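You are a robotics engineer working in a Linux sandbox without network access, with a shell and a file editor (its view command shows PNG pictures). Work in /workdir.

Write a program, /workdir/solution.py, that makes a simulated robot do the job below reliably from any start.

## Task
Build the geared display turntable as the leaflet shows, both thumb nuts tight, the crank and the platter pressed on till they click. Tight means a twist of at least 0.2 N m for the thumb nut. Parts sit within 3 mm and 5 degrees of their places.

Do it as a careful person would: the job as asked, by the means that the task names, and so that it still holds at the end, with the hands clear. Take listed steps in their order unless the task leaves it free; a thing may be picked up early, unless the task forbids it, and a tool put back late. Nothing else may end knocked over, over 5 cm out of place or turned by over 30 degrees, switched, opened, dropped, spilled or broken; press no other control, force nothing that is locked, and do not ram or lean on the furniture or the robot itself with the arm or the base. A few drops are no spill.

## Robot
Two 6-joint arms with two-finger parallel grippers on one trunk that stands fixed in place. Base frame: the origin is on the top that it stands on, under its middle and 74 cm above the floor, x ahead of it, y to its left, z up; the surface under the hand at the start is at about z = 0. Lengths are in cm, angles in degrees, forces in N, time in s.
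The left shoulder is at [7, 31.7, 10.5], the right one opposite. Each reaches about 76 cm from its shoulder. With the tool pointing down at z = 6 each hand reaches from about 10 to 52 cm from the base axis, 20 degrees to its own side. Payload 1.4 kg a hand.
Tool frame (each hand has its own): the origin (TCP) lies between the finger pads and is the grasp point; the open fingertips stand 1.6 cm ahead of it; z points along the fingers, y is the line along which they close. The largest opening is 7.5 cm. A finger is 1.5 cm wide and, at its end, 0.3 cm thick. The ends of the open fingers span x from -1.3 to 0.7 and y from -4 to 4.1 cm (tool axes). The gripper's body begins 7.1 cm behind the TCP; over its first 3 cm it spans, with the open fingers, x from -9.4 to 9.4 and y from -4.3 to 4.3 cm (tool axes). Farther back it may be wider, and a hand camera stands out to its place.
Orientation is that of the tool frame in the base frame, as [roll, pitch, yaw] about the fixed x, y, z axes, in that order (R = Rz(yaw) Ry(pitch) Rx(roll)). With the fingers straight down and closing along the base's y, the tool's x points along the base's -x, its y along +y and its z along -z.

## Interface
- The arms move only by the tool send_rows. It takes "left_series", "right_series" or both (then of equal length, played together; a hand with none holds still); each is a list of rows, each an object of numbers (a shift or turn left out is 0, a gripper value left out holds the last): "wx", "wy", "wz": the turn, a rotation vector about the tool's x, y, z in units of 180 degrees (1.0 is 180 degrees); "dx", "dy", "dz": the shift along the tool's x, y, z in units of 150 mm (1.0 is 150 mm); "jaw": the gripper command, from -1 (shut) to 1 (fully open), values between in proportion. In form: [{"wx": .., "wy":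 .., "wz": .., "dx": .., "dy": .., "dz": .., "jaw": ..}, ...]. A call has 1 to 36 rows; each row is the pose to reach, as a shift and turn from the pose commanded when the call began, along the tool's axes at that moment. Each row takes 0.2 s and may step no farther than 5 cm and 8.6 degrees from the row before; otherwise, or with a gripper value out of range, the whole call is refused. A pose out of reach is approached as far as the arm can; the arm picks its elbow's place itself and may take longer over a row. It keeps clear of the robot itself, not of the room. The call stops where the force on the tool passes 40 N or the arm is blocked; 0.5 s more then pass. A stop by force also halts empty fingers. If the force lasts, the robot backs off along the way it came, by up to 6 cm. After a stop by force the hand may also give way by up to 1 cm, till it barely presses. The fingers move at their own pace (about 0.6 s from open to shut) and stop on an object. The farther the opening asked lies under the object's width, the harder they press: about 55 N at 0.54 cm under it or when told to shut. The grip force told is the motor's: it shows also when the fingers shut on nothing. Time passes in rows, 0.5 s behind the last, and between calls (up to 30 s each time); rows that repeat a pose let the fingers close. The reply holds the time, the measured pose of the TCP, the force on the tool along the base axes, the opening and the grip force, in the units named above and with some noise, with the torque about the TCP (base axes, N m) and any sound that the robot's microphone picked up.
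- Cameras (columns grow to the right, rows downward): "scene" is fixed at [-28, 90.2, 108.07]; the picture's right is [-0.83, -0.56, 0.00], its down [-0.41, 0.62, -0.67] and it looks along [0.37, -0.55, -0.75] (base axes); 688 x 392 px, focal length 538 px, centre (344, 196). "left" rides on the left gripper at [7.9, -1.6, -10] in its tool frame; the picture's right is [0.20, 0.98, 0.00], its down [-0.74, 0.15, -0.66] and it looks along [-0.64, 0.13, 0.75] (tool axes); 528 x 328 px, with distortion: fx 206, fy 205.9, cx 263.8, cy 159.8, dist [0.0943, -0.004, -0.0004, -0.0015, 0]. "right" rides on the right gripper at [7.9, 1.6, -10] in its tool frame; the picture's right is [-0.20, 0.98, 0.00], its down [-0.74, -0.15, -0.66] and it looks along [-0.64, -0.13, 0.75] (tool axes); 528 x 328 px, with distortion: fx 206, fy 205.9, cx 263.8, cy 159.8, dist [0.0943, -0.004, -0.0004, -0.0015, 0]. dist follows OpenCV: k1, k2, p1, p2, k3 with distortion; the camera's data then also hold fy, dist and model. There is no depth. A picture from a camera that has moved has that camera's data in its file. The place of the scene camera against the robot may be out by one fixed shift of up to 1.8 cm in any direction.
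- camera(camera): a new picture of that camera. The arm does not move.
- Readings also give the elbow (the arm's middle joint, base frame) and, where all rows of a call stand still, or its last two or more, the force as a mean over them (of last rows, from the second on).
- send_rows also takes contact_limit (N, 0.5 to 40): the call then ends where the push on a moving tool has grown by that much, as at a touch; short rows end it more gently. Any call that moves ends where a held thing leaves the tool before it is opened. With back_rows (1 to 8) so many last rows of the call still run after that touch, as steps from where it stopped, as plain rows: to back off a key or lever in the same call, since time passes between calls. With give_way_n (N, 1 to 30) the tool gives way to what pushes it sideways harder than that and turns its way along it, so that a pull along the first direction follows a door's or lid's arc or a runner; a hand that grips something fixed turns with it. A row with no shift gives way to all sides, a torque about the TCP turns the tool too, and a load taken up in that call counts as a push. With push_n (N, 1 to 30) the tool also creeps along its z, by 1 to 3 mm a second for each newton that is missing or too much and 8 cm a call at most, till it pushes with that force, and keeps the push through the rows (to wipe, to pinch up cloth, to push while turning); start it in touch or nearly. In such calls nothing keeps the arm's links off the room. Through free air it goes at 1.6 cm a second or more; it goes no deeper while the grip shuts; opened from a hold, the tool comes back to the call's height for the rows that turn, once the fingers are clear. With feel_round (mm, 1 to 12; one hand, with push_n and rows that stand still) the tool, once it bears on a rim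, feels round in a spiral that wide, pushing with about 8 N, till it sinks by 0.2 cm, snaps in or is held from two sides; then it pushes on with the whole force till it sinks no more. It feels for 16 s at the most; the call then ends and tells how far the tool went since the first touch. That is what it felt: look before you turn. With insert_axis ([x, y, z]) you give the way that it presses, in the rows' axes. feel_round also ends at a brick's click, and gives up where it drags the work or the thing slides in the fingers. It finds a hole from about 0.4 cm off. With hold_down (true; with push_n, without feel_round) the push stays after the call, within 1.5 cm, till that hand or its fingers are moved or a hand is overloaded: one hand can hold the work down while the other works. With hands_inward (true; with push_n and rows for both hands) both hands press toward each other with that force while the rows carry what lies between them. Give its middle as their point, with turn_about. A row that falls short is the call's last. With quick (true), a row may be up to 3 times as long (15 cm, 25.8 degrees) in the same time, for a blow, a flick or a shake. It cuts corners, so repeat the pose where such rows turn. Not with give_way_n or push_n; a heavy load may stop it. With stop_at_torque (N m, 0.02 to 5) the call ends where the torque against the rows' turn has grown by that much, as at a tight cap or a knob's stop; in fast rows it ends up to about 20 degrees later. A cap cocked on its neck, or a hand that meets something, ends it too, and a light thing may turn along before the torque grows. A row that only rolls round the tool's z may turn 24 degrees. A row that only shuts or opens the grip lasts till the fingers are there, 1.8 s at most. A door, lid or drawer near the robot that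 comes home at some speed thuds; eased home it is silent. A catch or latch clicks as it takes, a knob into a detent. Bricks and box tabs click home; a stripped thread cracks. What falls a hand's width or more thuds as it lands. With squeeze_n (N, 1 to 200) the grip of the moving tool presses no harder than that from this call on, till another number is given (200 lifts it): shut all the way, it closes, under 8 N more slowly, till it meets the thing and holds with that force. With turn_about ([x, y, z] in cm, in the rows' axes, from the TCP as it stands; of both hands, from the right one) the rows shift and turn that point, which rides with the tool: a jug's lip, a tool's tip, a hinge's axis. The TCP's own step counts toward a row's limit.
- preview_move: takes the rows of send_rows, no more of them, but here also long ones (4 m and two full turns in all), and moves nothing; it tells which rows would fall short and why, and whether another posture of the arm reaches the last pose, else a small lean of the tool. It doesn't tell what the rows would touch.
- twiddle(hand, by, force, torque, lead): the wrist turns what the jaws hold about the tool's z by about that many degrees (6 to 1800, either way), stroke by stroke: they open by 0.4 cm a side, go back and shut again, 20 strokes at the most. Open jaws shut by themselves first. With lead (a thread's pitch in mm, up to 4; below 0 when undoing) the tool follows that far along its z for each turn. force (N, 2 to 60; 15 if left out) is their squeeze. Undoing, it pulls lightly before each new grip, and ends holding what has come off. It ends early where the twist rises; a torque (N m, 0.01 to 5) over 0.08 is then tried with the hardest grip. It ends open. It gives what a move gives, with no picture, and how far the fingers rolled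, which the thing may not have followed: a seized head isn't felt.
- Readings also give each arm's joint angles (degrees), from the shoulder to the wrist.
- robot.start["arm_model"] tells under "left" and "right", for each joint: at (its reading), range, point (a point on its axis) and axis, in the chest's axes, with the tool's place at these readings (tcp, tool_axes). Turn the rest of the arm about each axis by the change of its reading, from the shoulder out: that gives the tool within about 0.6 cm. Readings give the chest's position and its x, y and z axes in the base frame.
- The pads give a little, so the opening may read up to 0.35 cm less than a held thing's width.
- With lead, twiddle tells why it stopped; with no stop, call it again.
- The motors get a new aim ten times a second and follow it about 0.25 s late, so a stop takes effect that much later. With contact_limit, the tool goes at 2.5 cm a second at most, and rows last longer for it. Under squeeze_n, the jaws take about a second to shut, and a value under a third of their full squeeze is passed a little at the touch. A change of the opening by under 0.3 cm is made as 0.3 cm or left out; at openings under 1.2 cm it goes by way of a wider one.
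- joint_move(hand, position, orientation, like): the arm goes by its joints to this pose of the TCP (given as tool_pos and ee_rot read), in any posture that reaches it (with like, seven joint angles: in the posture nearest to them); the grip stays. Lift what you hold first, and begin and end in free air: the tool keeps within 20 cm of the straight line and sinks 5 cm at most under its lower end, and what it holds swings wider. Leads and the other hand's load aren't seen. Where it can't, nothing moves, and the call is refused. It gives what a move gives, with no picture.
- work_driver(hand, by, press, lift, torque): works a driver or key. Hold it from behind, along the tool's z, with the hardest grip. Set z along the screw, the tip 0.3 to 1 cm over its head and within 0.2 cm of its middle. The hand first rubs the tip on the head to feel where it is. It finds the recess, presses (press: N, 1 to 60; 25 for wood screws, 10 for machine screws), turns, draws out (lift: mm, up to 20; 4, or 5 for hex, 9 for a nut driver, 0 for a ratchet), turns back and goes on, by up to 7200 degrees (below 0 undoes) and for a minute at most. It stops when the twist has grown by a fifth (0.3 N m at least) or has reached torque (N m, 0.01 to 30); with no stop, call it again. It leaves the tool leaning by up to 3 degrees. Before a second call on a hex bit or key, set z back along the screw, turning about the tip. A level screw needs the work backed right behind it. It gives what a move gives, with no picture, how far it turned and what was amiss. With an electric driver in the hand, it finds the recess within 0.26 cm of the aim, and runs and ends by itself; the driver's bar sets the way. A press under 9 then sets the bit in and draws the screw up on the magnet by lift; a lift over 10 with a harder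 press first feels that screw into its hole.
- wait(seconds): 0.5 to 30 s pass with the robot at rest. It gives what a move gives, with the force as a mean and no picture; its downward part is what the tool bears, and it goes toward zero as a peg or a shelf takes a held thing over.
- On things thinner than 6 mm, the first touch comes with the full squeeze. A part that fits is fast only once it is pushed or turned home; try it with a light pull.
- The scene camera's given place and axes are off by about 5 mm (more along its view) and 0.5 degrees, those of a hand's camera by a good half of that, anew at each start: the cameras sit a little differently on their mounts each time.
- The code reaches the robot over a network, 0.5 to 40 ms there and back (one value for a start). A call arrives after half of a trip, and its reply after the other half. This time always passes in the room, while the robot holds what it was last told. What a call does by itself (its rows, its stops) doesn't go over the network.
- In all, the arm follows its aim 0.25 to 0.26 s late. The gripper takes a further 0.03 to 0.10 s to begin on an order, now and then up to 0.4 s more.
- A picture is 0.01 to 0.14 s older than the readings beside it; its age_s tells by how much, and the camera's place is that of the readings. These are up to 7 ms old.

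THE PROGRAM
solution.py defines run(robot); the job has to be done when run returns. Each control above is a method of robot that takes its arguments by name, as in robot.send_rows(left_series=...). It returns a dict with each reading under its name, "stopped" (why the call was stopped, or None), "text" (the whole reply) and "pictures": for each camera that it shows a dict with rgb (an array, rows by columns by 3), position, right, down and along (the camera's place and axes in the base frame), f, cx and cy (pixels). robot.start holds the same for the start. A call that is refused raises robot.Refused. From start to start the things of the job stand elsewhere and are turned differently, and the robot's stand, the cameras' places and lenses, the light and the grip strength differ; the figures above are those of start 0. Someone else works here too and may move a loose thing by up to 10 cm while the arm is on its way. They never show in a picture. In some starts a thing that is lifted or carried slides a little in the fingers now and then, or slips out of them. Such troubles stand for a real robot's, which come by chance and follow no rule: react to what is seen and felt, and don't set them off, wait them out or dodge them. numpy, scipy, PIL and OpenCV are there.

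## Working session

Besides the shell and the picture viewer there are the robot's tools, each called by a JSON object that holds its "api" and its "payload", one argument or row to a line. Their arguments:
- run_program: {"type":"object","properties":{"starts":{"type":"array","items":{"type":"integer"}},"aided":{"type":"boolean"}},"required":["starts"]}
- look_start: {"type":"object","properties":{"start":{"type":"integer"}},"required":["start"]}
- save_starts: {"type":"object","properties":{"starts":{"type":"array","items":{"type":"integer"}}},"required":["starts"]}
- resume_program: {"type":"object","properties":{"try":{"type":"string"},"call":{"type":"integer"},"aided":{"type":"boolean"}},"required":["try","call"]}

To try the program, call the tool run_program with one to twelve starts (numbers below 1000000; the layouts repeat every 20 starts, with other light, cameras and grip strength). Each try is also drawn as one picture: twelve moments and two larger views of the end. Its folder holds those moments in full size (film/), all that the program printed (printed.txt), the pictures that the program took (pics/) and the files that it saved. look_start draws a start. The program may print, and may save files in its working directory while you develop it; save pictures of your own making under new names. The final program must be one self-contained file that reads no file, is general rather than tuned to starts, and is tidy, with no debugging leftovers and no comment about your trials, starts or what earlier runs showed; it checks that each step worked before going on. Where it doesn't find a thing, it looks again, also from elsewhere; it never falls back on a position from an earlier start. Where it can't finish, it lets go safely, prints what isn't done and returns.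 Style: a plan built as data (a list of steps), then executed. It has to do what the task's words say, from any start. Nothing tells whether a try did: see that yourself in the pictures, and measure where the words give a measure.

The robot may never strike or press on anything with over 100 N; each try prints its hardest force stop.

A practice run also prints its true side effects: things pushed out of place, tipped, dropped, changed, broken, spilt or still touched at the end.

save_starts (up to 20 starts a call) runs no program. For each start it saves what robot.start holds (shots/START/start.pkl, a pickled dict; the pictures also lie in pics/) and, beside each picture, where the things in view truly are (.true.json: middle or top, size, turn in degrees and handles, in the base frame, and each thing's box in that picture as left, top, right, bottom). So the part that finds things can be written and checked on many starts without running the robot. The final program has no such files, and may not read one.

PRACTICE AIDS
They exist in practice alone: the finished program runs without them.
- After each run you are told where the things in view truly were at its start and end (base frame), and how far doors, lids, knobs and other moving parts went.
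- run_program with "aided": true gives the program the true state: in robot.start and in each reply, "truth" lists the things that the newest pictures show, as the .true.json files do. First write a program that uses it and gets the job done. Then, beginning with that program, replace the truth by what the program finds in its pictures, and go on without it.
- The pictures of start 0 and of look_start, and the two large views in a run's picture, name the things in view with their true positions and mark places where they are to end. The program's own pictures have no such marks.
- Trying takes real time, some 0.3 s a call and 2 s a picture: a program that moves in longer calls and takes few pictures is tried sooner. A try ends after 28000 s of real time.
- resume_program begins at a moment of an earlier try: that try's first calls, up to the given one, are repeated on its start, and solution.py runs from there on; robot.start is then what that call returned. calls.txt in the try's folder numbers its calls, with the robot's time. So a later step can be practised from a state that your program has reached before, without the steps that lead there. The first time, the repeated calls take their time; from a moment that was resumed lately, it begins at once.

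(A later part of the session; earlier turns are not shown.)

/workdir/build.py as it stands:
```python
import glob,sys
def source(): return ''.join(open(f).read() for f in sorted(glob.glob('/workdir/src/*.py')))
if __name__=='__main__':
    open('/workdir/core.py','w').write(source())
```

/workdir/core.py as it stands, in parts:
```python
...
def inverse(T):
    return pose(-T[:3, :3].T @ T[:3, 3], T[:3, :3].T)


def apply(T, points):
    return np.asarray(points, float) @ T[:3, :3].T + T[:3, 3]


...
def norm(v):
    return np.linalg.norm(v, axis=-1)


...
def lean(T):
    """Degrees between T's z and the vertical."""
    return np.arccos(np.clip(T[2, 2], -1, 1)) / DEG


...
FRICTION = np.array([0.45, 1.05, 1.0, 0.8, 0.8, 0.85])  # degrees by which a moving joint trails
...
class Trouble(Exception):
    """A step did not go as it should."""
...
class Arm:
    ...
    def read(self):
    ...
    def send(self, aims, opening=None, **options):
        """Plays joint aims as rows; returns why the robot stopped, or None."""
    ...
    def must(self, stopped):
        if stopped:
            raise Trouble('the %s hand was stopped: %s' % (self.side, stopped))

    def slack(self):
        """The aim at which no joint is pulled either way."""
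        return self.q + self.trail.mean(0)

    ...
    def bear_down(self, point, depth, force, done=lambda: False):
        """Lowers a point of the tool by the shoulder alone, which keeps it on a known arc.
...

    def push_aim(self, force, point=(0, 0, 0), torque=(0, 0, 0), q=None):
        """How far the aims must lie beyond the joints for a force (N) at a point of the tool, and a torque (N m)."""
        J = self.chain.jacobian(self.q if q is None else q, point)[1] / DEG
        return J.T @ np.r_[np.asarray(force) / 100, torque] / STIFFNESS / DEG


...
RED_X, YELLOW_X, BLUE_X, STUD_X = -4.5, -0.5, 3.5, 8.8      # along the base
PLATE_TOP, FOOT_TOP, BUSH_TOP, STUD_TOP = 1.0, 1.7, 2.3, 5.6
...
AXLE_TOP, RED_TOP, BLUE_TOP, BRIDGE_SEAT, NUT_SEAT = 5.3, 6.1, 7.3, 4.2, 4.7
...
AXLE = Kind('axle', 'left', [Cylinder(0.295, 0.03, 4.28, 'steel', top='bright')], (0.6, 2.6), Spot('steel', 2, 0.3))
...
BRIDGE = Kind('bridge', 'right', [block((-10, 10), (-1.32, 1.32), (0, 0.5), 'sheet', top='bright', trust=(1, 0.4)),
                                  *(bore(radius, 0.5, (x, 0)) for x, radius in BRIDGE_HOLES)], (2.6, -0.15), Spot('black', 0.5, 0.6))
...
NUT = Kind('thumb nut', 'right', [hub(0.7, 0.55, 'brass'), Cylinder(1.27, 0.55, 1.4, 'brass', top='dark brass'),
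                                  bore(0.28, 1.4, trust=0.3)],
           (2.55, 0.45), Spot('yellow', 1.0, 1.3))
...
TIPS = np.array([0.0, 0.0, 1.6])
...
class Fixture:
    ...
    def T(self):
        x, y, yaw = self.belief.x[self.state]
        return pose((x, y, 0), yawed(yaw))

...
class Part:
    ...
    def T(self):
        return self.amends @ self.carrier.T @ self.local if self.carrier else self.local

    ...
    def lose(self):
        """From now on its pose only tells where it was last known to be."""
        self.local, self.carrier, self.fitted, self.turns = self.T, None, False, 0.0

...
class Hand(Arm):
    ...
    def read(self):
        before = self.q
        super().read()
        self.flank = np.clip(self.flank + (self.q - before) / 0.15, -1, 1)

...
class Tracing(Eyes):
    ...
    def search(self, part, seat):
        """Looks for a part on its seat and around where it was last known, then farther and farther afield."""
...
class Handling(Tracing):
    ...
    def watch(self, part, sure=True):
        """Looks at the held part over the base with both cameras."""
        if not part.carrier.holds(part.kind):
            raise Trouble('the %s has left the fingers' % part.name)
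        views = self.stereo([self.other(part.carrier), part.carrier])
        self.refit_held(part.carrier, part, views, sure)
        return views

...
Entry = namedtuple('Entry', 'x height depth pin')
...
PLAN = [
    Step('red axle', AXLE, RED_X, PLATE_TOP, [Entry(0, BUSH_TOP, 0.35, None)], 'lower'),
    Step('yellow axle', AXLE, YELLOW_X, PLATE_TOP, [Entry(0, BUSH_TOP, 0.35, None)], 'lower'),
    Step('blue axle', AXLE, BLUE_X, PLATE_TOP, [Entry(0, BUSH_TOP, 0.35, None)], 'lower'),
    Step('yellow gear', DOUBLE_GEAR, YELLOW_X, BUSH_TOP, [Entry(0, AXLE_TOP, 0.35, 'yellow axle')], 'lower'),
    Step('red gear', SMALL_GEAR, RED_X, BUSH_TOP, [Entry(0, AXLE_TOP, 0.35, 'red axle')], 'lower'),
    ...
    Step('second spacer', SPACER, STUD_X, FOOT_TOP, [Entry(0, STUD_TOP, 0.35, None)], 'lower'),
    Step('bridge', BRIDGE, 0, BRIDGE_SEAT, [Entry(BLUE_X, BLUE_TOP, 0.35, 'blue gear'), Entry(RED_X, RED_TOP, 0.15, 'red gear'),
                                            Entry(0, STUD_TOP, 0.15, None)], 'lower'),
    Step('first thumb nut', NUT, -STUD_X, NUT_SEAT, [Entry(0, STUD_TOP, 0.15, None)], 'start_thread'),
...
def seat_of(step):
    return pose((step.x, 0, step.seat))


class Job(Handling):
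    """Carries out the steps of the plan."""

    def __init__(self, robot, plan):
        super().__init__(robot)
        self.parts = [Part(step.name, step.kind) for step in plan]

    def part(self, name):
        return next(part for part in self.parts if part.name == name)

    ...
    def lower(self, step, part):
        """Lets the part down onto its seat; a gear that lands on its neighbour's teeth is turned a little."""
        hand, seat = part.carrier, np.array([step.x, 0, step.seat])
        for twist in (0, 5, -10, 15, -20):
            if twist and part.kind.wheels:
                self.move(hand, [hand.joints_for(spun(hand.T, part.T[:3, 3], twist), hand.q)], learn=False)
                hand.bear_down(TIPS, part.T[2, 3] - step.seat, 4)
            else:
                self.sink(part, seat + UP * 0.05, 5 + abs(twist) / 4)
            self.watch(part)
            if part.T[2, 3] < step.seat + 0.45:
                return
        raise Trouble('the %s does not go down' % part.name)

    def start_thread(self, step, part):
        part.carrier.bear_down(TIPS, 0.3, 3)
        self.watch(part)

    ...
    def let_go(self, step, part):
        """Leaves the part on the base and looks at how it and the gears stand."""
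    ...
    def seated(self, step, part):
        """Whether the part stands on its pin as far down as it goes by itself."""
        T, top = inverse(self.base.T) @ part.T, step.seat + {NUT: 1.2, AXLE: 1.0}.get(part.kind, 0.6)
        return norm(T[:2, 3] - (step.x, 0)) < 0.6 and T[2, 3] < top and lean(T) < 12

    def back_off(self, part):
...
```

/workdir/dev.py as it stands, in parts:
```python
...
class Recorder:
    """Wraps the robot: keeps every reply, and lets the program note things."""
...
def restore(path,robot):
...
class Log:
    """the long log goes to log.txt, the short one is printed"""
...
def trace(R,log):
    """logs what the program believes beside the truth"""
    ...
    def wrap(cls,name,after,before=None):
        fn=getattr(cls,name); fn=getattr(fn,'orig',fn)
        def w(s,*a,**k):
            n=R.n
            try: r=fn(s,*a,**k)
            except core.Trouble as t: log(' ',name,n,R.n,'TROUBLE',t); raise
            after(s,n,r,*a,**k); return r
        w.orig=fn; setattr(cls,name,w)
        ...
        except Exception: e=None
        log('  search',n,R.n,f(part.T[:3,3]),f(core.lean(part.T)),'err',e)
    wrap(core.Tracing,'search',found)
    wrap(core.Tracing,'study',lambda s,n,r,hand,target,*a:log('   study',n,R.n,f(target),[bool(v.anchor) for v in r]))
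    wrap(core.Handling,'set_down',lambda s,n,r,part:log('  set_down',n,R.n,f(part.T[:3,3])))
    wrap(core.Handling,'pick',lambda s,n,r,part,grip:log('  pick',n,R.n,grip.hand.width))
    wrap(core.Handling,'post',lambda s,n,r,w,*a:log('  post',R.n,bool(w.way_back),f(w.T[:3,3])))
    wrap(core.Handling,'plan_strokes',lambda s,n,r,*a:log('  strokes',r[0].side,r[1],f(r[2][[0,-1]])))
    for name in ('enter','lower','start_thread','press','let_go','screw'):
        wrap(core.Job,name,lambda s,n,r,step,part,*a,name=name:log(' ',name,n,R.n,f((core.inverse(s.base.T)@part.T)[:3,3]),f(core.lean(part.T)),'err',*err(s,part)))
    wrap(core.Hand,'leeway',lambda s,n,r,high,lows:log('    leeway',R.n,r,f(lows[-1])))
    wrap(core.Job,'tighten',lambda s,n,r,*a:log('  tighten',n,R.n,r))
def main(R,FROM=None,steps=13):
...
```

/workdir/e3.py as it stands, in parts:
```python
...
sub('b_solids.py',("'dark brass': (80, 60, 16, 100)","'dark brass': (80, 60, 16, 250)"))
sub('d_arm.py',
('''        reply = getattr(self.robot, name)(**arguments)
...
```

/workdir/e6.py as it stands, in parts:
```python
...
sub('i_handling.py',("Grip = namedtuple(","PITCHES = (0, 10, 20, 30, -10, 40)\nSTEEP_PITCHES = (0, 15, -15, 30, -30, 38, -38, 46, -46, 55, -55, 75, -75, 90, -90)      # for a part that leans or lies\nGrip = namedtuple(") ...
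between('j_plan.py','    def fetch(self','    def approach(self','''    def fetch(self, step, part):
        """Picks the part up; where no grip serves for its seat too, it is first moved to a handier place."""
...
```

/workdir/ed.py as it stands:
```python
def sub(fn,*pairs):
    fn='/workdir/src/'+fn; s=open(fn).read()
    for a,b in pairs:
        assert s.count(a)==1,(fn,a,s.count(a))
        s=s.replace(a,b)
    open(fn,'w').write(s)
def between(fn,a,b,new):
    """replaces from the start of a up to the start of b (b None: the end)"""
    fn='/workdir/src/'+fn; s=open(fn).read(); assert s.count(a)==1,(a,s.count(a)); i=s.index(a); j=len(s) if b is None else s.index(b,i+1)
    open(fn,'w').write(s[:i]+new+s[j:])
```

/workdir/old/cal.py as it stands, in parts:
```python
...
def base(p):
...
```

```bash
cd /workdir && python - <<'E'
from ed import *
sub('d_arm.py',
("""    def push_aim(self, force""","""    def wiggle(self, point, force, strength):
        \"\"\"Presses a point of the tool down while side forces of that strength (N), and twists to match, rock it to and fro.\"\"\"
        rest, phases = self.slack(), np.arange(30) * 2 * np.pi
        loads = [self.push_aim((strength * np.cos(a / 7), strength * np.sin(a / 7), -force), point,
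                               (0, 0, 0.06 * strength * np.sin(a / 10))) for a in phases]
        self.must(self.send([rest + load + np.clip(load / 0.1, -1, 1) * FRICTION for load in loads]))
        self.must(self.send([self.slack()] * 2))

    def push_aim(self, force"""))
sub('j_plan.py',
("""[Entry(BLUE_X, BLUE_TOP, 0.35, 'blue gear'), Entry(RED_X, RED_TOP, 0.15, 'red gear'),
                                            Entry(0, STUD_TOP, 0.15, None)], 'lower'),""",
"""[Entry(BLUE_X, BLUE_TOP, 0.35, 'blue gear'), Entry(RED_X, RED_TOP, 0.15, 'red gear')], 'rock'),"""),
("""    def start_thread(self""","""    def rock(self, step, part):
        \"\"\"Works the bridge, which the shafts now guide, down over the studs.\"\"\"
        hand = part.carrier
        for strength in (1.5, 1.5, 2, 2, 2.5, 2.5, 3, 3):
            hand.bear_down(TIPS, proud(step, part) + 0.2, 4)
            self.watch(part)
            if proud(step, part) < 0.3:
                return
            hand.wiggle(TIPS, 3.5, strength)
        raise Trouble('the %s does not go down' % part.name)

    def start_thread(self"""),
("""class Job(Handling):""","""def proud(step, part):
    \"\"\"How far the part, or the bridge's higher end, stands above its seat.\"\"\"
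    return max(apply(part.T, (x * (part.kind is BRIDGE), 0, 0))[2] for x in (-STUD_X, STUD_X)) - step.seat


class Job(Handling):"""),
("if part.T[2, 3] < step.seat + 0.45:","if proud(step, part) < 0.45:"),
("""        T, top = inverse(self.base.T) @ part.T, step.seat + {NUT: 1.2, AXLE: 1.0}.get(part.kind, 0.6)
        return norm(T[:2, 3] - (step.x, 0)) < 0.6 and T[2, 3] < top and lean(T) < 12
""","""        T, allowed = inverse(self.base.T) @ part.T, {NUT: 1.2, AXLE: 1.0, BRIDGE: 0.38}.get(part.kind, 0.6)
        return norm(T[:2, 3] - (step.x, 0)) < 0.6 and proud(step, part) < allowed and lean(T) < 12
"""))
s=open('/workdir/dev.py').read()
s=s.replace("('enter','lower',","('enter','lower','rock',").replace("    wrap(core.Job,'tighten'","    wrap(core.Hand,'wiggle',lambda s,n,r,*a:log('    wiggle',R.n,a[1:]))\n    wrap(core.Job,'tighten'")
open('/workdir/dev.py','w').write(s)
E
python build.py; cat > exp4.py <<'E'
import dev,core,numpy as np
from core import *
def main(R,run):
    log=dev.Log(); dev.trace(R,log)
    W=dev.restore(f'/workdir/runs/{run}/state81.pkl',R); step=PLAN[8]; part=W.part('bridge')
    try: W.rock(step,part); W.let_go(step,part); log('proud',proud(step,part))
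    except Trouble as t: log(t)
    print(open('log.txt').read())
E
cat > solution.py <<'E'
import sys; sys.path.insert(0,'/workdir')
import dev,exp4
def run(robot): exp4.main(dev.Recorder(robot),'034_start77')
E
```

```text
(no output)
```

{"api": "resume_program", "payload": {
  "try": "034_start77",
  "call": 679,
  "aided": true
}}

```text
start 77: the program ran to its end; ended at 1053 s after 19 calls; force stops 0; side effects: none; picture: runs/035_start77/film.png
truly, at the start (base frame, cm): turntable base middle [29.3, 3.7, 2.8], turned -106.0 degrees; axle middle [22.3, 30.5, 3.0], turned -90.0 degrees; axle middle [22.3, 26.5, 3.0], turned -90.0 degrees; axle middle [22.3, 22.5, 3.0], turned -90.0 degrees; small gear middle [32.5, 36.7, 2.4], turned -90.0 degrees; double gear middle [32.5, 30.0, 1.4], turned -90.0 degrees; tall gear middle [32.5, 22.5, 3.0], turned -90.0 degrees; spacer middle [25.3, 30.6, 1.8], turned -36.0 degrees; spacer middle [27.3, 24.8, 1.8], turned 71.0 degrees; bridge middle [21.7, -22.5, 1.7], turned -100.0 degrees; thumb nut middle [28.9, -15.2, 1.2], turned -100.0 degrees; thumb nut middle [28.0, -20.3, 1.2], turned -100.0 degrees; hand crank middle [35.5, -14.3, 1.9], turned -11.0 degrees; platter middle [34.6, -30.4, 2.3], turned -10.0 degrees; gear tray middle [28.5, 29.5, 1.0], turned -90.0 degrees; platter tray middle [28.8, -23.8, 0.7], turned -100.0 degrees
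truly, at the end (base frame, cm): turntable base middle [29.3, 3.7, 2.8], turned -106.0 degrees; axle middle [29.4, 4.2, 3.1], turned -147.0 degrees; small gear middle [30.5, 8.0, 4.1], turned -149.0 degrees; double gear middle [29.4, 4.2, 3.1], turned -125.0 degrees; tall gear middle [28.3, 0.4, 4.7], turned -124.0 degrees; spacer middle [26.8, -4.7, 2.9], turned -114.0 degrees; spacer middle [31.7, 12.2, 2.9], turned 77.0 degrees; bridge middle [29.3, 3.6, 4.4], turned -106.0 degrees; thumb nut middle [28.9, -15.2, 1.2], turned -100.0 degrees; thumb nut middle [28.0, -20.3, 1.2], turned -100.0 degrees; hand crank middle [35.5, -14.3, 1.9], turned -11.0 degrees; platter middle [34.6, -30.4, 2.3], turned -10.0 degrees; gear tray middle [28.6, 29.5, 1.0], turned -90.0 degrees; turntable leaflet middle [57.1, 10.9, 13.3], turned -100.0 degrees; platter tray middle [28.8, -23.8, 0.7], turned -100.0 degrees
   held 7 2 0.71 [0.28, 0.01, 5.04] 2.39 err [0.27, 0.02, 0.6] tilt 3.0 [2.54, -0.01, 0.89] 
    wiggle 9 (3.5, 1.5)
   held 14 2 0.75 [0.13, 0.05, 4.27] 1.15 err [0.03, 0.02, 0.12] tilt 1.0 [2.53, -0.01, 1.01] 
  rock 0 14 [0.13, 0.05, 4.27] 1.15 err [0.03, 0.02, 0.12] tilt 1.0
  let_go 14 19 [0.13, 0.02, 4.25] 0.16 err [0.03, -0.01, 0.1] tilt 0.0
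proud 0.06837497067256937
```

```bash
cd /workdir && cat > exp5.py <<'E'
import dev,core,numpy as np
from core import *
def main(R,repeats=3):
    orig=Job.carry_out
    def carry_out(W,step):
        ok=orig(W,step)
        if step.name=='bridge':
            part=W.part('bridge')
            for k in range(repeats):
                if not ok: break
                part.fitted=False
                if k==1: part.lose(); W.search(part,seat_of(step))
                part.posts=part.posts[-1:] if k==2 else []
                ok=orig(W,step)
        return ok
    Job.carry_out=carry_out
    dev.main(R)
E
cat > solution.py <<'E'
import sys; sys.path.insert(0,'/workdir')
import dev,exp5
def run(robot): exp5.main(dev.Recorder(robot))
E
```

```text
(no output)
```

{"api": "run_program", "payload": {
  "starts": [117,137,103,109,111,112,114,116],
  "aided": true
}}

```text
start 117: the program ran to its end; ended at 2837 s after 1480 calls; force stops 0; side effects: none; picture: runs/036_start117/film.png
truly, at the start (base frame, cm): turntable base middle [29.3, 3.7, 2.8], turned -106.0 degrees; axle middle [22.3, 30.5, 3.0], turned -90.0 degrees; axle middle [22.3, 26.5, 3.0], turned -90.0 degrees; small gear middle [32.5, 36.7, 2.4], turned -90.0 degrees; double gear middle [32.5, 30.0, 1.4], turned -90.0 degrees; tall gear middle [32.5, 22.5, 3.0], turned -90.0 degrees; spacer middle [25.3, 30.6, 1.8], turned -36.0 degrees; spacer middle [27.3, 24.8, 1.8], turned 71.0 degrees; bridge middle [21.7, -22.5, 1.7], turned -100.0 degrees; thumb nut middle [28.9, -15.2, 1.2], turned -100.0 degrees; hand crank middle [35.5, -14.3, 1.9], turned -11.0 degrees; platter middle [34.6, -30.4, 2.3], turned -10.0 degrees; gear tray middle [28.5, 29.5, 1.0], turned -90.0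 degrees; platter tray middle [28.8, -23.8, 0.7], turned -100.0 degrees; turntable leaflet middle [57.1, 10.9, 13.3], turned -100.0 degrees
truly, at the end (base frame, cm): turntable base middle [29.3, 3.7, 2.8], turned -107.0 degrees; tall gear middle [28.3, 0.4, 4.7], turned -125.0 degrees; bridge middle [29.3, 3.8, 4.3], turned -107.0 degrees; thumb nut middle [26.8, -4.7, 5.3], turned -110.0 degrees; thumb nut middle [31.8, 12.2, 5.3], turned -91.0 degrees; hand crank middle [30.6, 8.1, 6.6], turned -26.0 degrees; platter middle [28.3, 0.4, 8.2], turned 133.0 degrees; gear tray middle [28.5, 29.5, 1.0], turned -90.0 degrees; platter tray middle [28.8, -23.8, 0.7], turned -100.0 degrees; turntable leaflet middle [57.1, 10.9, 13.3], turned -100.0 degrees
END 1480 4892 927

start 137: the program ran to its end; ended at 3121 s after 1550 calls; force stops 0; side effects: none; picture: runs/036_start137/film.png
truly, at the start (base frame, cm): turntable base middle [29.3, 3.7, 2.8], turned -106.0 degrees; axle middle [22.3, 30.5, 3.0], turned -90.0 degrees; axle middle [22.3, 26.5, 3.0], turned -90.0 degrees; axle middle [22.3, 22.5, 3.0], turned -90.0 degrees; small gear middle [32.5, 36.7, 2.4], turned -90.0 degrees; double gear middle [32.5, 30.0, 1.4], turned -90.0 degrees; tall gear middle [32.5, 22.5, 3.0], turned -90.0 degrees; spacer middle [25.3, 30.6, 1.8], turned -36.0 degrees; spacer middle [27.3, 24.8, 1.8], turned 71.0 degrees; bridge middle [21.7, -22.5, 1.7], turned -100.0 degrees; thumb nut middle [28.9, -15.2, 1.2], turned -100.0 degrees; thumb nut middle [28.0, -20.3, 1.2], turned -100.0 degrees; hand crank middle [35.5, -14.3, 1.9], turned -11.0 degrees; platter middle [34.6, -30.4, 2.3], turned -10.0 degrees; gear tray middle [28.5, 29.5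, 1.0], turned -90.0 degrees; platter tray middle [28.8, -23.8, 0.7], turned -100.0 degrees
truly, at the end (base frame, cm): turntable base middle [29.2, 3.7, 2.8], turned -107.0 degrees; small gear middle [30.5, 8.1, 4.1], turned -154.0 degrees; double gear middle [29.4, 4.2, 3.1], turned -123.0 degrees; tall gear middle [28.2, 0.4, 4.7], turned -127.0 degrees; spacer middle [26.6, -4.7, 2.8], turned 53.0 degrees; bridge middle [29.2, 3.8, 4.3], turned -107.0 degrees; thumb nut middle [26.7, -4.7, 5.3], turned -107.0 degrees; thumb nut middle [31.7, 12.2, 5.3], turned -92.0 degrees; hand crank middle [30.5, 8.1, 6.6], turned 51.0 degrees; platter middle [28.2, 0.4, 8.2], turned -44.0 degrees; gear tray middle [28.5, 29.5, 1.0], turned -90.0 degrees; platter tray middle [28.8, -23.7, 0.7], turned -100.0 degrees; turntable leaflet middle [57.1, 10.9, 13.3], turned -100.0 degrees
red axle: the red axle is not seen in the fingers
END 1550 5760 1151

start 103: the program ran to its end; ended at 2814 s after 1366 calls; force stops 0; side effects: none; picture: runs/036_start103/film.png
truly, at the start (base frame, cm): turntable base middle [21.7, 5.9, 2.8], turned -90.0 degrees; axle middle [22.3, 30.5, 3.0], turned -90.0 degrees; axle middle [22.3, 26.5, 3.0], turned -90.0 degrees; axle middle [22.3, 22.5, 3.0], turned -90.0 degrees; small gear middle [30.6, 36.4, 2.4], turned -76.0 degrees; double gear middle [32.5, 30.0, 1.4], turned -90.0 degrees; tall gear middle [31.8, 20.6, 3.1], turned -112.0 degrees; spacer middle [26.5, 36.9, 1.8], turned 71.0 degrees; spacer middle [26.9, 31.7, 1.8], turned -158.0 degrees; bridge middle [22.3, -22.5, 1.7], turned -90.0 degrees; thumb nut middle [28.1, -14.0, 1.2], turned -90.0 degrees; thumb nut middle [26.3, -18.1,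 1.2], turned -90.0 degrees; hand crank middle [35.0, -15.5, 1.9], turned -90.0 degrees; platter middle [35.4, -31.5, 2.3], turned 52.0 degrees; gear tray middle [28.5, 29.5, 1.0], turned -90.0 degrees; platter tray middle [29.5, -22.5, 0.7], turned -90.0 degrees
truly, at the end (base frame, cm): turntable base middle [21.7, 5.9, 2.8], turned -90.0 degrees; small gear middle [21.7, 10.4, 4.1], turned -135.0 degrees; double gear middle [21.7, 6.5, 3.1], turned -148.0 degrees; tall gear middle [21.7, 2.5, 4.7], turned -158.0 degrees; spacer middle [21.7, -2.9, 2.8], turned -14.0 degrees; bridge middle [21.6, 6.0, 4.3], turned -90.0 degrees; thumb nut middle [21.7, -2.9, 5.3], turned -93.0 degrees; thumb nut middle [21.7, 14.7, 5.3], turned -90.0 degrees; hand crank middle [21.7, 10.4, 6.6], turned -47.0 degrees; platter middle [21.7, 2.5, 8.2], turned 11.0 degrees; gear tray middle [28.5, 29.5, 1.0], turned -90.0 degrees; platter tray middle [29.5, -22.5, 0.7], turned -90.0 degrees
END 1366 4819 953

start 109: the program ran to its end; ended at 2782 s after 1481 calls; force stops 0; side effects: none; picture: runs/036_start109/film.png
truly, at the start (base frame, cm): turntable base middle [15.5, 4.4, 2.8], turned 74.0 degrees; axle middle [17.3, 30.5, 3.0], turned -90.0 degrees; axle middle [17.3, 26.5, 3.0], turned -90.0 degrees; axle middle [17.3, 22.5, 3.0], turned -90.0 degrees; small gear middle [27.5, 36.7, 2.4], turned -90.0 degrees; double gear middle [27.5, 30.0, 1.4], turned -90.0 degrees; tall gear middle [27.5, 22.5, 3.0], turned -90.0 degrees; spacer middle [22.7, 36.7, 1.8], turned -176.0 degrees; spacer middle [21.9, 30.1, 1.8], turned -150.0 degrees; bridge middle [17.3, -22.5, 1.7], turned -90.0 degrees; thumb nut middle [23.1, -14.0, 1.2], turned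 -90.0 degrees; thumb nut middle [23.1, -19.2, 1.2], turned -90.0 degrees; hand crank middle [31.4, -19.5, 1.9], turned -104.0 degrees; platter middle [25.3, -31.5, 2.3], turned 19.0 degrees; gear tray middle [23.5, 29.5, 1.0], turned -90.0 degrees; platter tray middle [24.5, -22.5, 0.7], turned -90.0 degrees
truly, at the end (base frame, cm): turntable base middle [15.5, 4.4, 2.8], turned 74.0 degrees; small gear middle [14.2, 0.1, 4.1], turned 179.0 degrees; double gear middle [15.4, 3.9, 3.1], turned -163.0 degrees; tall gear middle [16.4, 7.8, 4.7], turned -130.0 degrees; bridge middle [15.5, 4.4, 4.3], turned 74.0 degrees; thumb nut middle [13.1, -4.0, 5.3], turned -82.0 degrees; thumb nut middle [17.9, 12.9, 5.3], turned -44.0 degrees; hand crank middle [14.2, 0.1, 6.6], turned -62.0 degrees; platter middle [16.4, 7.8, 8.2], turned 67.0 degrees; gear tray middle [23.5, 29.6, 1.0], turned -90.0 degrees; platter tray middle [24.5, -22.5, 0.7], turned -90.0 degrees; turntable leaflet middle [51.3, 10.3, 13.3], turned -101.0 degrees
crank: the crank is not where it was
END 1481 4860 876

start 111: the program ran to its end; ended at 3175 s after 1767 calls; force stops 0; side effects: none; picture: runs/036_start111/film.png
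truly, at the start (base frame, cm): turntable base middle [28.7, 0.3, 2.8], turned 175.0 degrees; axle middle [21.9, 29.5, 3.0], turned -84.0 degrees; axle middle [22.3, 25.5, 3.0], turned -84.0 degrees; axle middle [22.8, 21.5, 3.0], turned -84.0 degrees; small gear middle [31.4, 36.7, 2.4], turned -84.0 degrees; double gear middle [32.1, 30.0, 1.4], turned -84.0 degrees; tall gear middle [28.6, 21.0, 3.0], turned -60.0 degrees; spacer middle [20.6, 34.3, 1.8], turned -177.0 degrees; spacer middle [25.8, 30.9, 1.8], turned -135.0 degrees; bridge middle [22.3, -22.5, 1.7], turned -90.0 degrees; thumb nut middle [28.1, -14.0, 1.2], turned -90.0 degrees; thumb nut middle [33.3, -12.3, 1.2], turned 2.0 degrees; hand crank middle [33.4, -17.4, 1.9], turned -12.0 degrees; platter middle [32.7, -29.4, 2.3], turned 163.0 degrees; gear tray middle [28.2, 29.1, 1.0], turned -84.0 degrees; platter tray middle [29.5, -22.5, 0.7], turned -90.0 degrees
truly, at the end (base frame, cm): turntable base middle [28.6, 0.3, 2.8], turned 174.0 degrees; small gear middle [33.1, -0.1, 4.1], turned 164.0 degrees; double gear middle [29.1, 0.3, 3.1], turned -124.0 degrees; tall gear middle [25.2, 0.7, 4.7], turned -96.0 degrees; spacer middle [19.9, 1.2, 2.8], turned 18.0 degrees; spacer middle [37.4, -0.5, 2.8], turned 80.0 degrees; bridge middle [28.7, 0.4, 4.3], turned 174.0 degrees; thumb nut middle [37.4, -0.5, 5.3], turned -108.0 degrees; thumb nut middle [19.9, 1.2, 5.3], turned -39.0 degrees; hand crank middle [33.1, -0.1, 6.6], turned 112.0 degrees; platter middle [25.2, 0.7, 8.2], turned -144.0 degrees; gear tray middle [28.2, 29.1, 1.0], turned -84.0 degrees; platter tray middle [29.5, -22.5, 0.7], turned -90.0 degrees
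second spacer: the left hand was stopped: stopped in row 5 (left hand): the held thing left the tool; the commanded pose is now the measured one
first thumb nut: the right hand was stopped: stopped in row 12 (right hand): the held thing left the tool; the commanded pose is now the measured one
END 1767 5368 906

start 112: the program ran to its end; ended at 1617 s after 837 calls; force stops 0; side effects: none; picture: runs/036_start112/film.png
truly, at the start (base frame, cm): turntable base middle [22.9, -2.1, 2.8], turned 0.0 degrees; small gear middle [32.9, 35.5, 2.4], turned -91.0 degrees; double gear middle [32.8, 28.8, 1.4], turned -91.0 degrees; tall gear middle [32.9, 19.4, 3.1], turned -79.0 degrees; spacer middle [27.5, 32.2, 1.8], turned -91.0 degrees; spacer middle [23.4, 34.7, 1.8], turned 86.0 degrees; bridge middle [22.1, -21.8, 1.7], turned -95.0 degrees; thumb nut middle [27.1, -14.4, 1.2], turned -30.0 degrees; thumb nut middle [33.7, -20.2, 1.2], turned 81.0 degrees; hand crank middle [35.3, -16.0, 1.9], turned -95.0 degrees; platter middle [30.7, -29.6, 2.3], turned 52.0 degrees; gear tray middle [28.8, 28.3, 1.0], turned -91.0 degrees; platter tray middle [29.2, -22.5, 0.7], turned -95.0 degrees; turntable leaflet middle [56.6, 12.2, 13.3], turned -90.0 degrees
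truly, at the end (base frame, cm): turntable base middle [22.9, -2.1, 2.8], turned 0.0 degrees; axle middle [22.4, -2.1, 3.1], turned -140.0 degrees; small gear middle [18.4, -2.1, 4.1], turned -177.0 degrees; double gear middle [22.4, -2.1, 3.1], turned -153.0 degrees; tall gear middle [26.4, -2.1, 4.7], turned -112.0 degrees; spacer middle [14.1, -2.1, 2.9], turned -9.0 degrees; bridge middle [22.9, -2.1, 4.4], turned 0.0 degrees; thumb nut middle [27.1, -14.4, 1.2], turned -30.0 degrees; thumb nut middle [33.7, -20.2, 1.2], turned 81.0 degrees; hand crank middle [35.3, -16.0, 1.9], turned -95.0 degrees; platter middle [30.7, -29.6, 2.3], turned 52.0 degrees; gear tray middle [28.8, 28.3, 1.0], turned -91.0 degrees; platter tray middle [29.2, -22.5, 0.7], turned -95.0 degrees; turntable leaflet middle [56.6, 12.2, 13.3], turned -90.0 degrees
FAILED at 837 Trouble('the base was not found')

start 114: the program ran to its end; ended at 3022 s after 1535 calls; force stops 0; side effects: none; picture: runs/036_start114/film.png
truly, at the start (base frame, cm): turntable base middle [27.6, 5.1, 2.8], turned 170.0 degrees; axle middle [22.3, 30.5, 3.0], turned -90.0 degrees; axle middle [22.3, 26.5, 3.0], turned -90.0 degrees; small gear middle [26.2, 28.1, 2.4], turned -43.0 degrees; double gear middle [32.5, 30.0, 1.4], turned -90.0 degrees; tall gear middle [32.5, 22.5, 3.0], turned -90.0 degrees; spacer middle [30.8, 36.5, 1.8], turned -60.0 degrees; bridge middle [22.3, -22.5, 1.7], turned -90.0 degrees; thumb nut middle [28.1, -14.0, 1.2], turned -90.0 degrees; thumb nut middle [30.5, -20.5, 1.2], turned 118.0 degrees; hand crank middle [36.1, -13.2, 1.9], turned 93.0 degrees; platter middle [30.9, -27.8, 2.3], turned 89.0 degrees; gear tray middle [28.5,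 29.5, 1.0], turned -90.0 degrees; platter tray middle [29.5, -22.5, 0.7], turned -90.0 degrees; turntable leaflet middle [53.6, -3.0, 13.3], turned -89.0 degrees
truly, at the end (base frame, cm): turntable base middle [27.6, 5.1, 2.8], turned 170.0 degrees; spacer middle [18.9, 6.6, 2.8], turned -156.0 degrees; spacer middle [36.3, 3.6, 2.8], turned -136.0 degrees; bridge middle [27.5, 5.1, 4.3], turned 170.0 degrees; thumb nut middle [36.3, 3.6, 5.3], turned -104.0 degrees; thumb nut middle [18.9, 6.6, 5.3], turned -173.0 degrees; hand crank middle [32.0, 4.3, 6.6], turned 75.0 degrees; platter middle [24.1, 5.6, 8.2], turned 145.0 degrees; gear tray middle [28.5, 29.5, 1.0], turned -90.0 degrees; platter tray middle [29.5, -22.5, 0.7], turned -90.0 degrees
END 1535 5291 1021

start 116: the program ran to its end; ended at 2878 s after 1415 calls; force stops 0; side effects: none; picture: runs/036_start116/film.png
truly, at the start (base frame, cm): turntable base middle [24.6, 1.5, 2.8], turned 177.0 degrees; small gear middle [25.8, 28.6, 2.4], turned 168.0 degrees; double gear middle [32.5, 30.0, 1.4], turned -90.0 degrees; tall gear middle [33.8, 19.8, 3.0], turned 174.0 degrees; spacer middle [30.1, 35.7, 1.8], turned 133.0 degrees; spacer middle [25.3, 22.3, 1.8], turned 111.0 degrees; bridge middle [22.3, -22.5, 1.7], turned -90.0 degrees; thumb nut middle [28.1, -14.0, 1.2], turned -90.0 degrees; thumb nut middle [28.1, -19.2, 1.2], turned -90.0 degrees; hand crank middle [35.7, -21.3, 1.9], turned -69.0 degrees; platter middle [32.9, -29.3, 2.3], turned -2.0 degrees; gear tray middle [28.5, 29.5, 1.0], turned -90.0 degrees; platter tray middle [29.5, -22.5, 0.7], turned -90.0 degrees; turntable leaflet middle [55.2, 9.0, 13.3], turned -79.0 degrees
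truly, at the end (base frame, cm): turntable base middle [24.6, 1.5, 2.8], turned 177.0 degrees; double gear middle [25.1, 1.5, 3.1], turned -135.0 degrees; bridge middle [24.6, 1.5, 4.3], turned 176.0 degrees; thumb nut middle [15.8, 2.0, 5.3], turned -79.0 degrees; thumb nut middle [33.4, 1.0, 5.3], turned 13.0 degrees; hand crank middle [29.1, 1.3, 6.6], turned -33.0 degrees; platter middle [21.1, 1.7, 8.2], turned -46.0 degrees; gear tray middle [28.6, 29.6, 1.0], turned -90.0 degrees; platter tray middle [29.5, -22.5, 0.7], turned -90.0 degrees; turntable leaflet middle [55.2, 9.0, 13.3], turned -79.0 degrees
END 1415 4883 946
```

```bash
cd /workdir && ls && ls runs | tail -12 && wc -l src/* && tail -30 runs/036_start112/log.txt
```

```text
__pycache__
build.py
core.py
dev.py
e1.py
e2.py
e3.py
e4.py
e5.py
e6.py
ed.py
exp1.py
exp2.py
exp3.py
exp4.py
exp5.py
guard.pkl
ml.py
old
pics
rp.py
runs
rv.py
shots
solution.py
src
start0
stub_plain.py
t14.py
t16.py
t20.py
t21.py
t22.py
t23.py
t24.py
t25.py
t27.py
t28.py
t29.py
t30.py
t31.py
t32.py
t33.py
t34.py
t35.py
t36.py
t37.py
t38.py
t39.py
t40.py
t41.py
t42.py
t43.py
t44.py
t45.py
t46.py
t47.py
t48.py
t49.py
t50.py
t51.py
t52.py
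t53.py
t54.py
t55.py
t56.py
t57.py
tl.py
v
034_start77
034_start95
034_start97
035_start77
036_start103
036_start109
036_start111
036_start112
036_start114
036_start116
036_start117
036_start137
    95 src/a_geom.py
   202 src/b_solids.py
   298 src/c_view.py
   241 src/d_arm.py
   142 src/e_kit.py
   223 src/f_belief.py
   142 src/g_motion.py
   357 src/h_seeing.py
    99 src/h_tracing.py
   348 src/i_handling.py
   303 src/j_plan.py
  2450 total
  enter 734 792 [-0.08, 0.01, 5.53] 2.6 err [-0.07, 0.0, 0.18] tilt 4.0
   held 800 2 0.70 [-0.14, 0.04, 4.5] 3.79 err [-0.14, 0.03, 0.25] tilt 5.0 [-4.47, -0.03, 1.02] 
    wiggle 802 (3.5, 1.5)
   held 806 2 0.65 [-0.05, 0.11, 3.99] 4.45 err [-0.03, 0.1, -0.16] tilt 5.0 [-4.45, 0.03, 1.31] 
  rock 792 806 [-0.05, 0.11, 3.99] 4.45 err [-0.03, 0.1, -0.16] tilt 5.0
  let_go 806 811 [-0.11, 0.02, 4.25] 1.78 err [-0.11, 0.02, 0.1] tilt 0.0
  study 811 837 TROUBLE the base was not found
  search 811 837 TROUBLE the base was not found
Traceback (most recent call last):
  File "/workdir/dev.py", line 116, in main
    if not W.carry_out(core.PLAN[k]): print('GAVE UP',k); break
           ~~~~~~~~~~~^^^^^^^^^^^^^^
  File "/workdir/exp5.py", line 12, in carry_out
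    if k==1: part.lose(); W.search(part,seat_of(step))
                          ~~~~~~~~^^^^^^^^^^^^^^^^^^^^
  File "/workdir/dev.py", line 75, in w
    try: r=fn(s,*a,**k)
           ~~^^^^^^^^^^
  File "/workdir/core.py", line 1791, in search
    views = self.study(self.nearest_hand(target), target, (25, -80, 80, -25) if k == 1 else (0, 50, -50))
  File "/workdir/dev.py", line 75, in w
    try: r=fn(s,*a,**k)
           ~~^^^^^^^^^^
  File "/workdir/core.py", line 1769, in study
    views, fixture.in_sight = self.find_fixture(hand, fixture, views), True
                              ~~~~~~~~~~~~~~~~~^^^^^^^^^^^^^^^^^^^^^^
  File "/workdir/core.py", line 1622, in find_fixture
    raise Trouble('the %s was not found' % fixture.name)
core.Trouble: the base was not found
```

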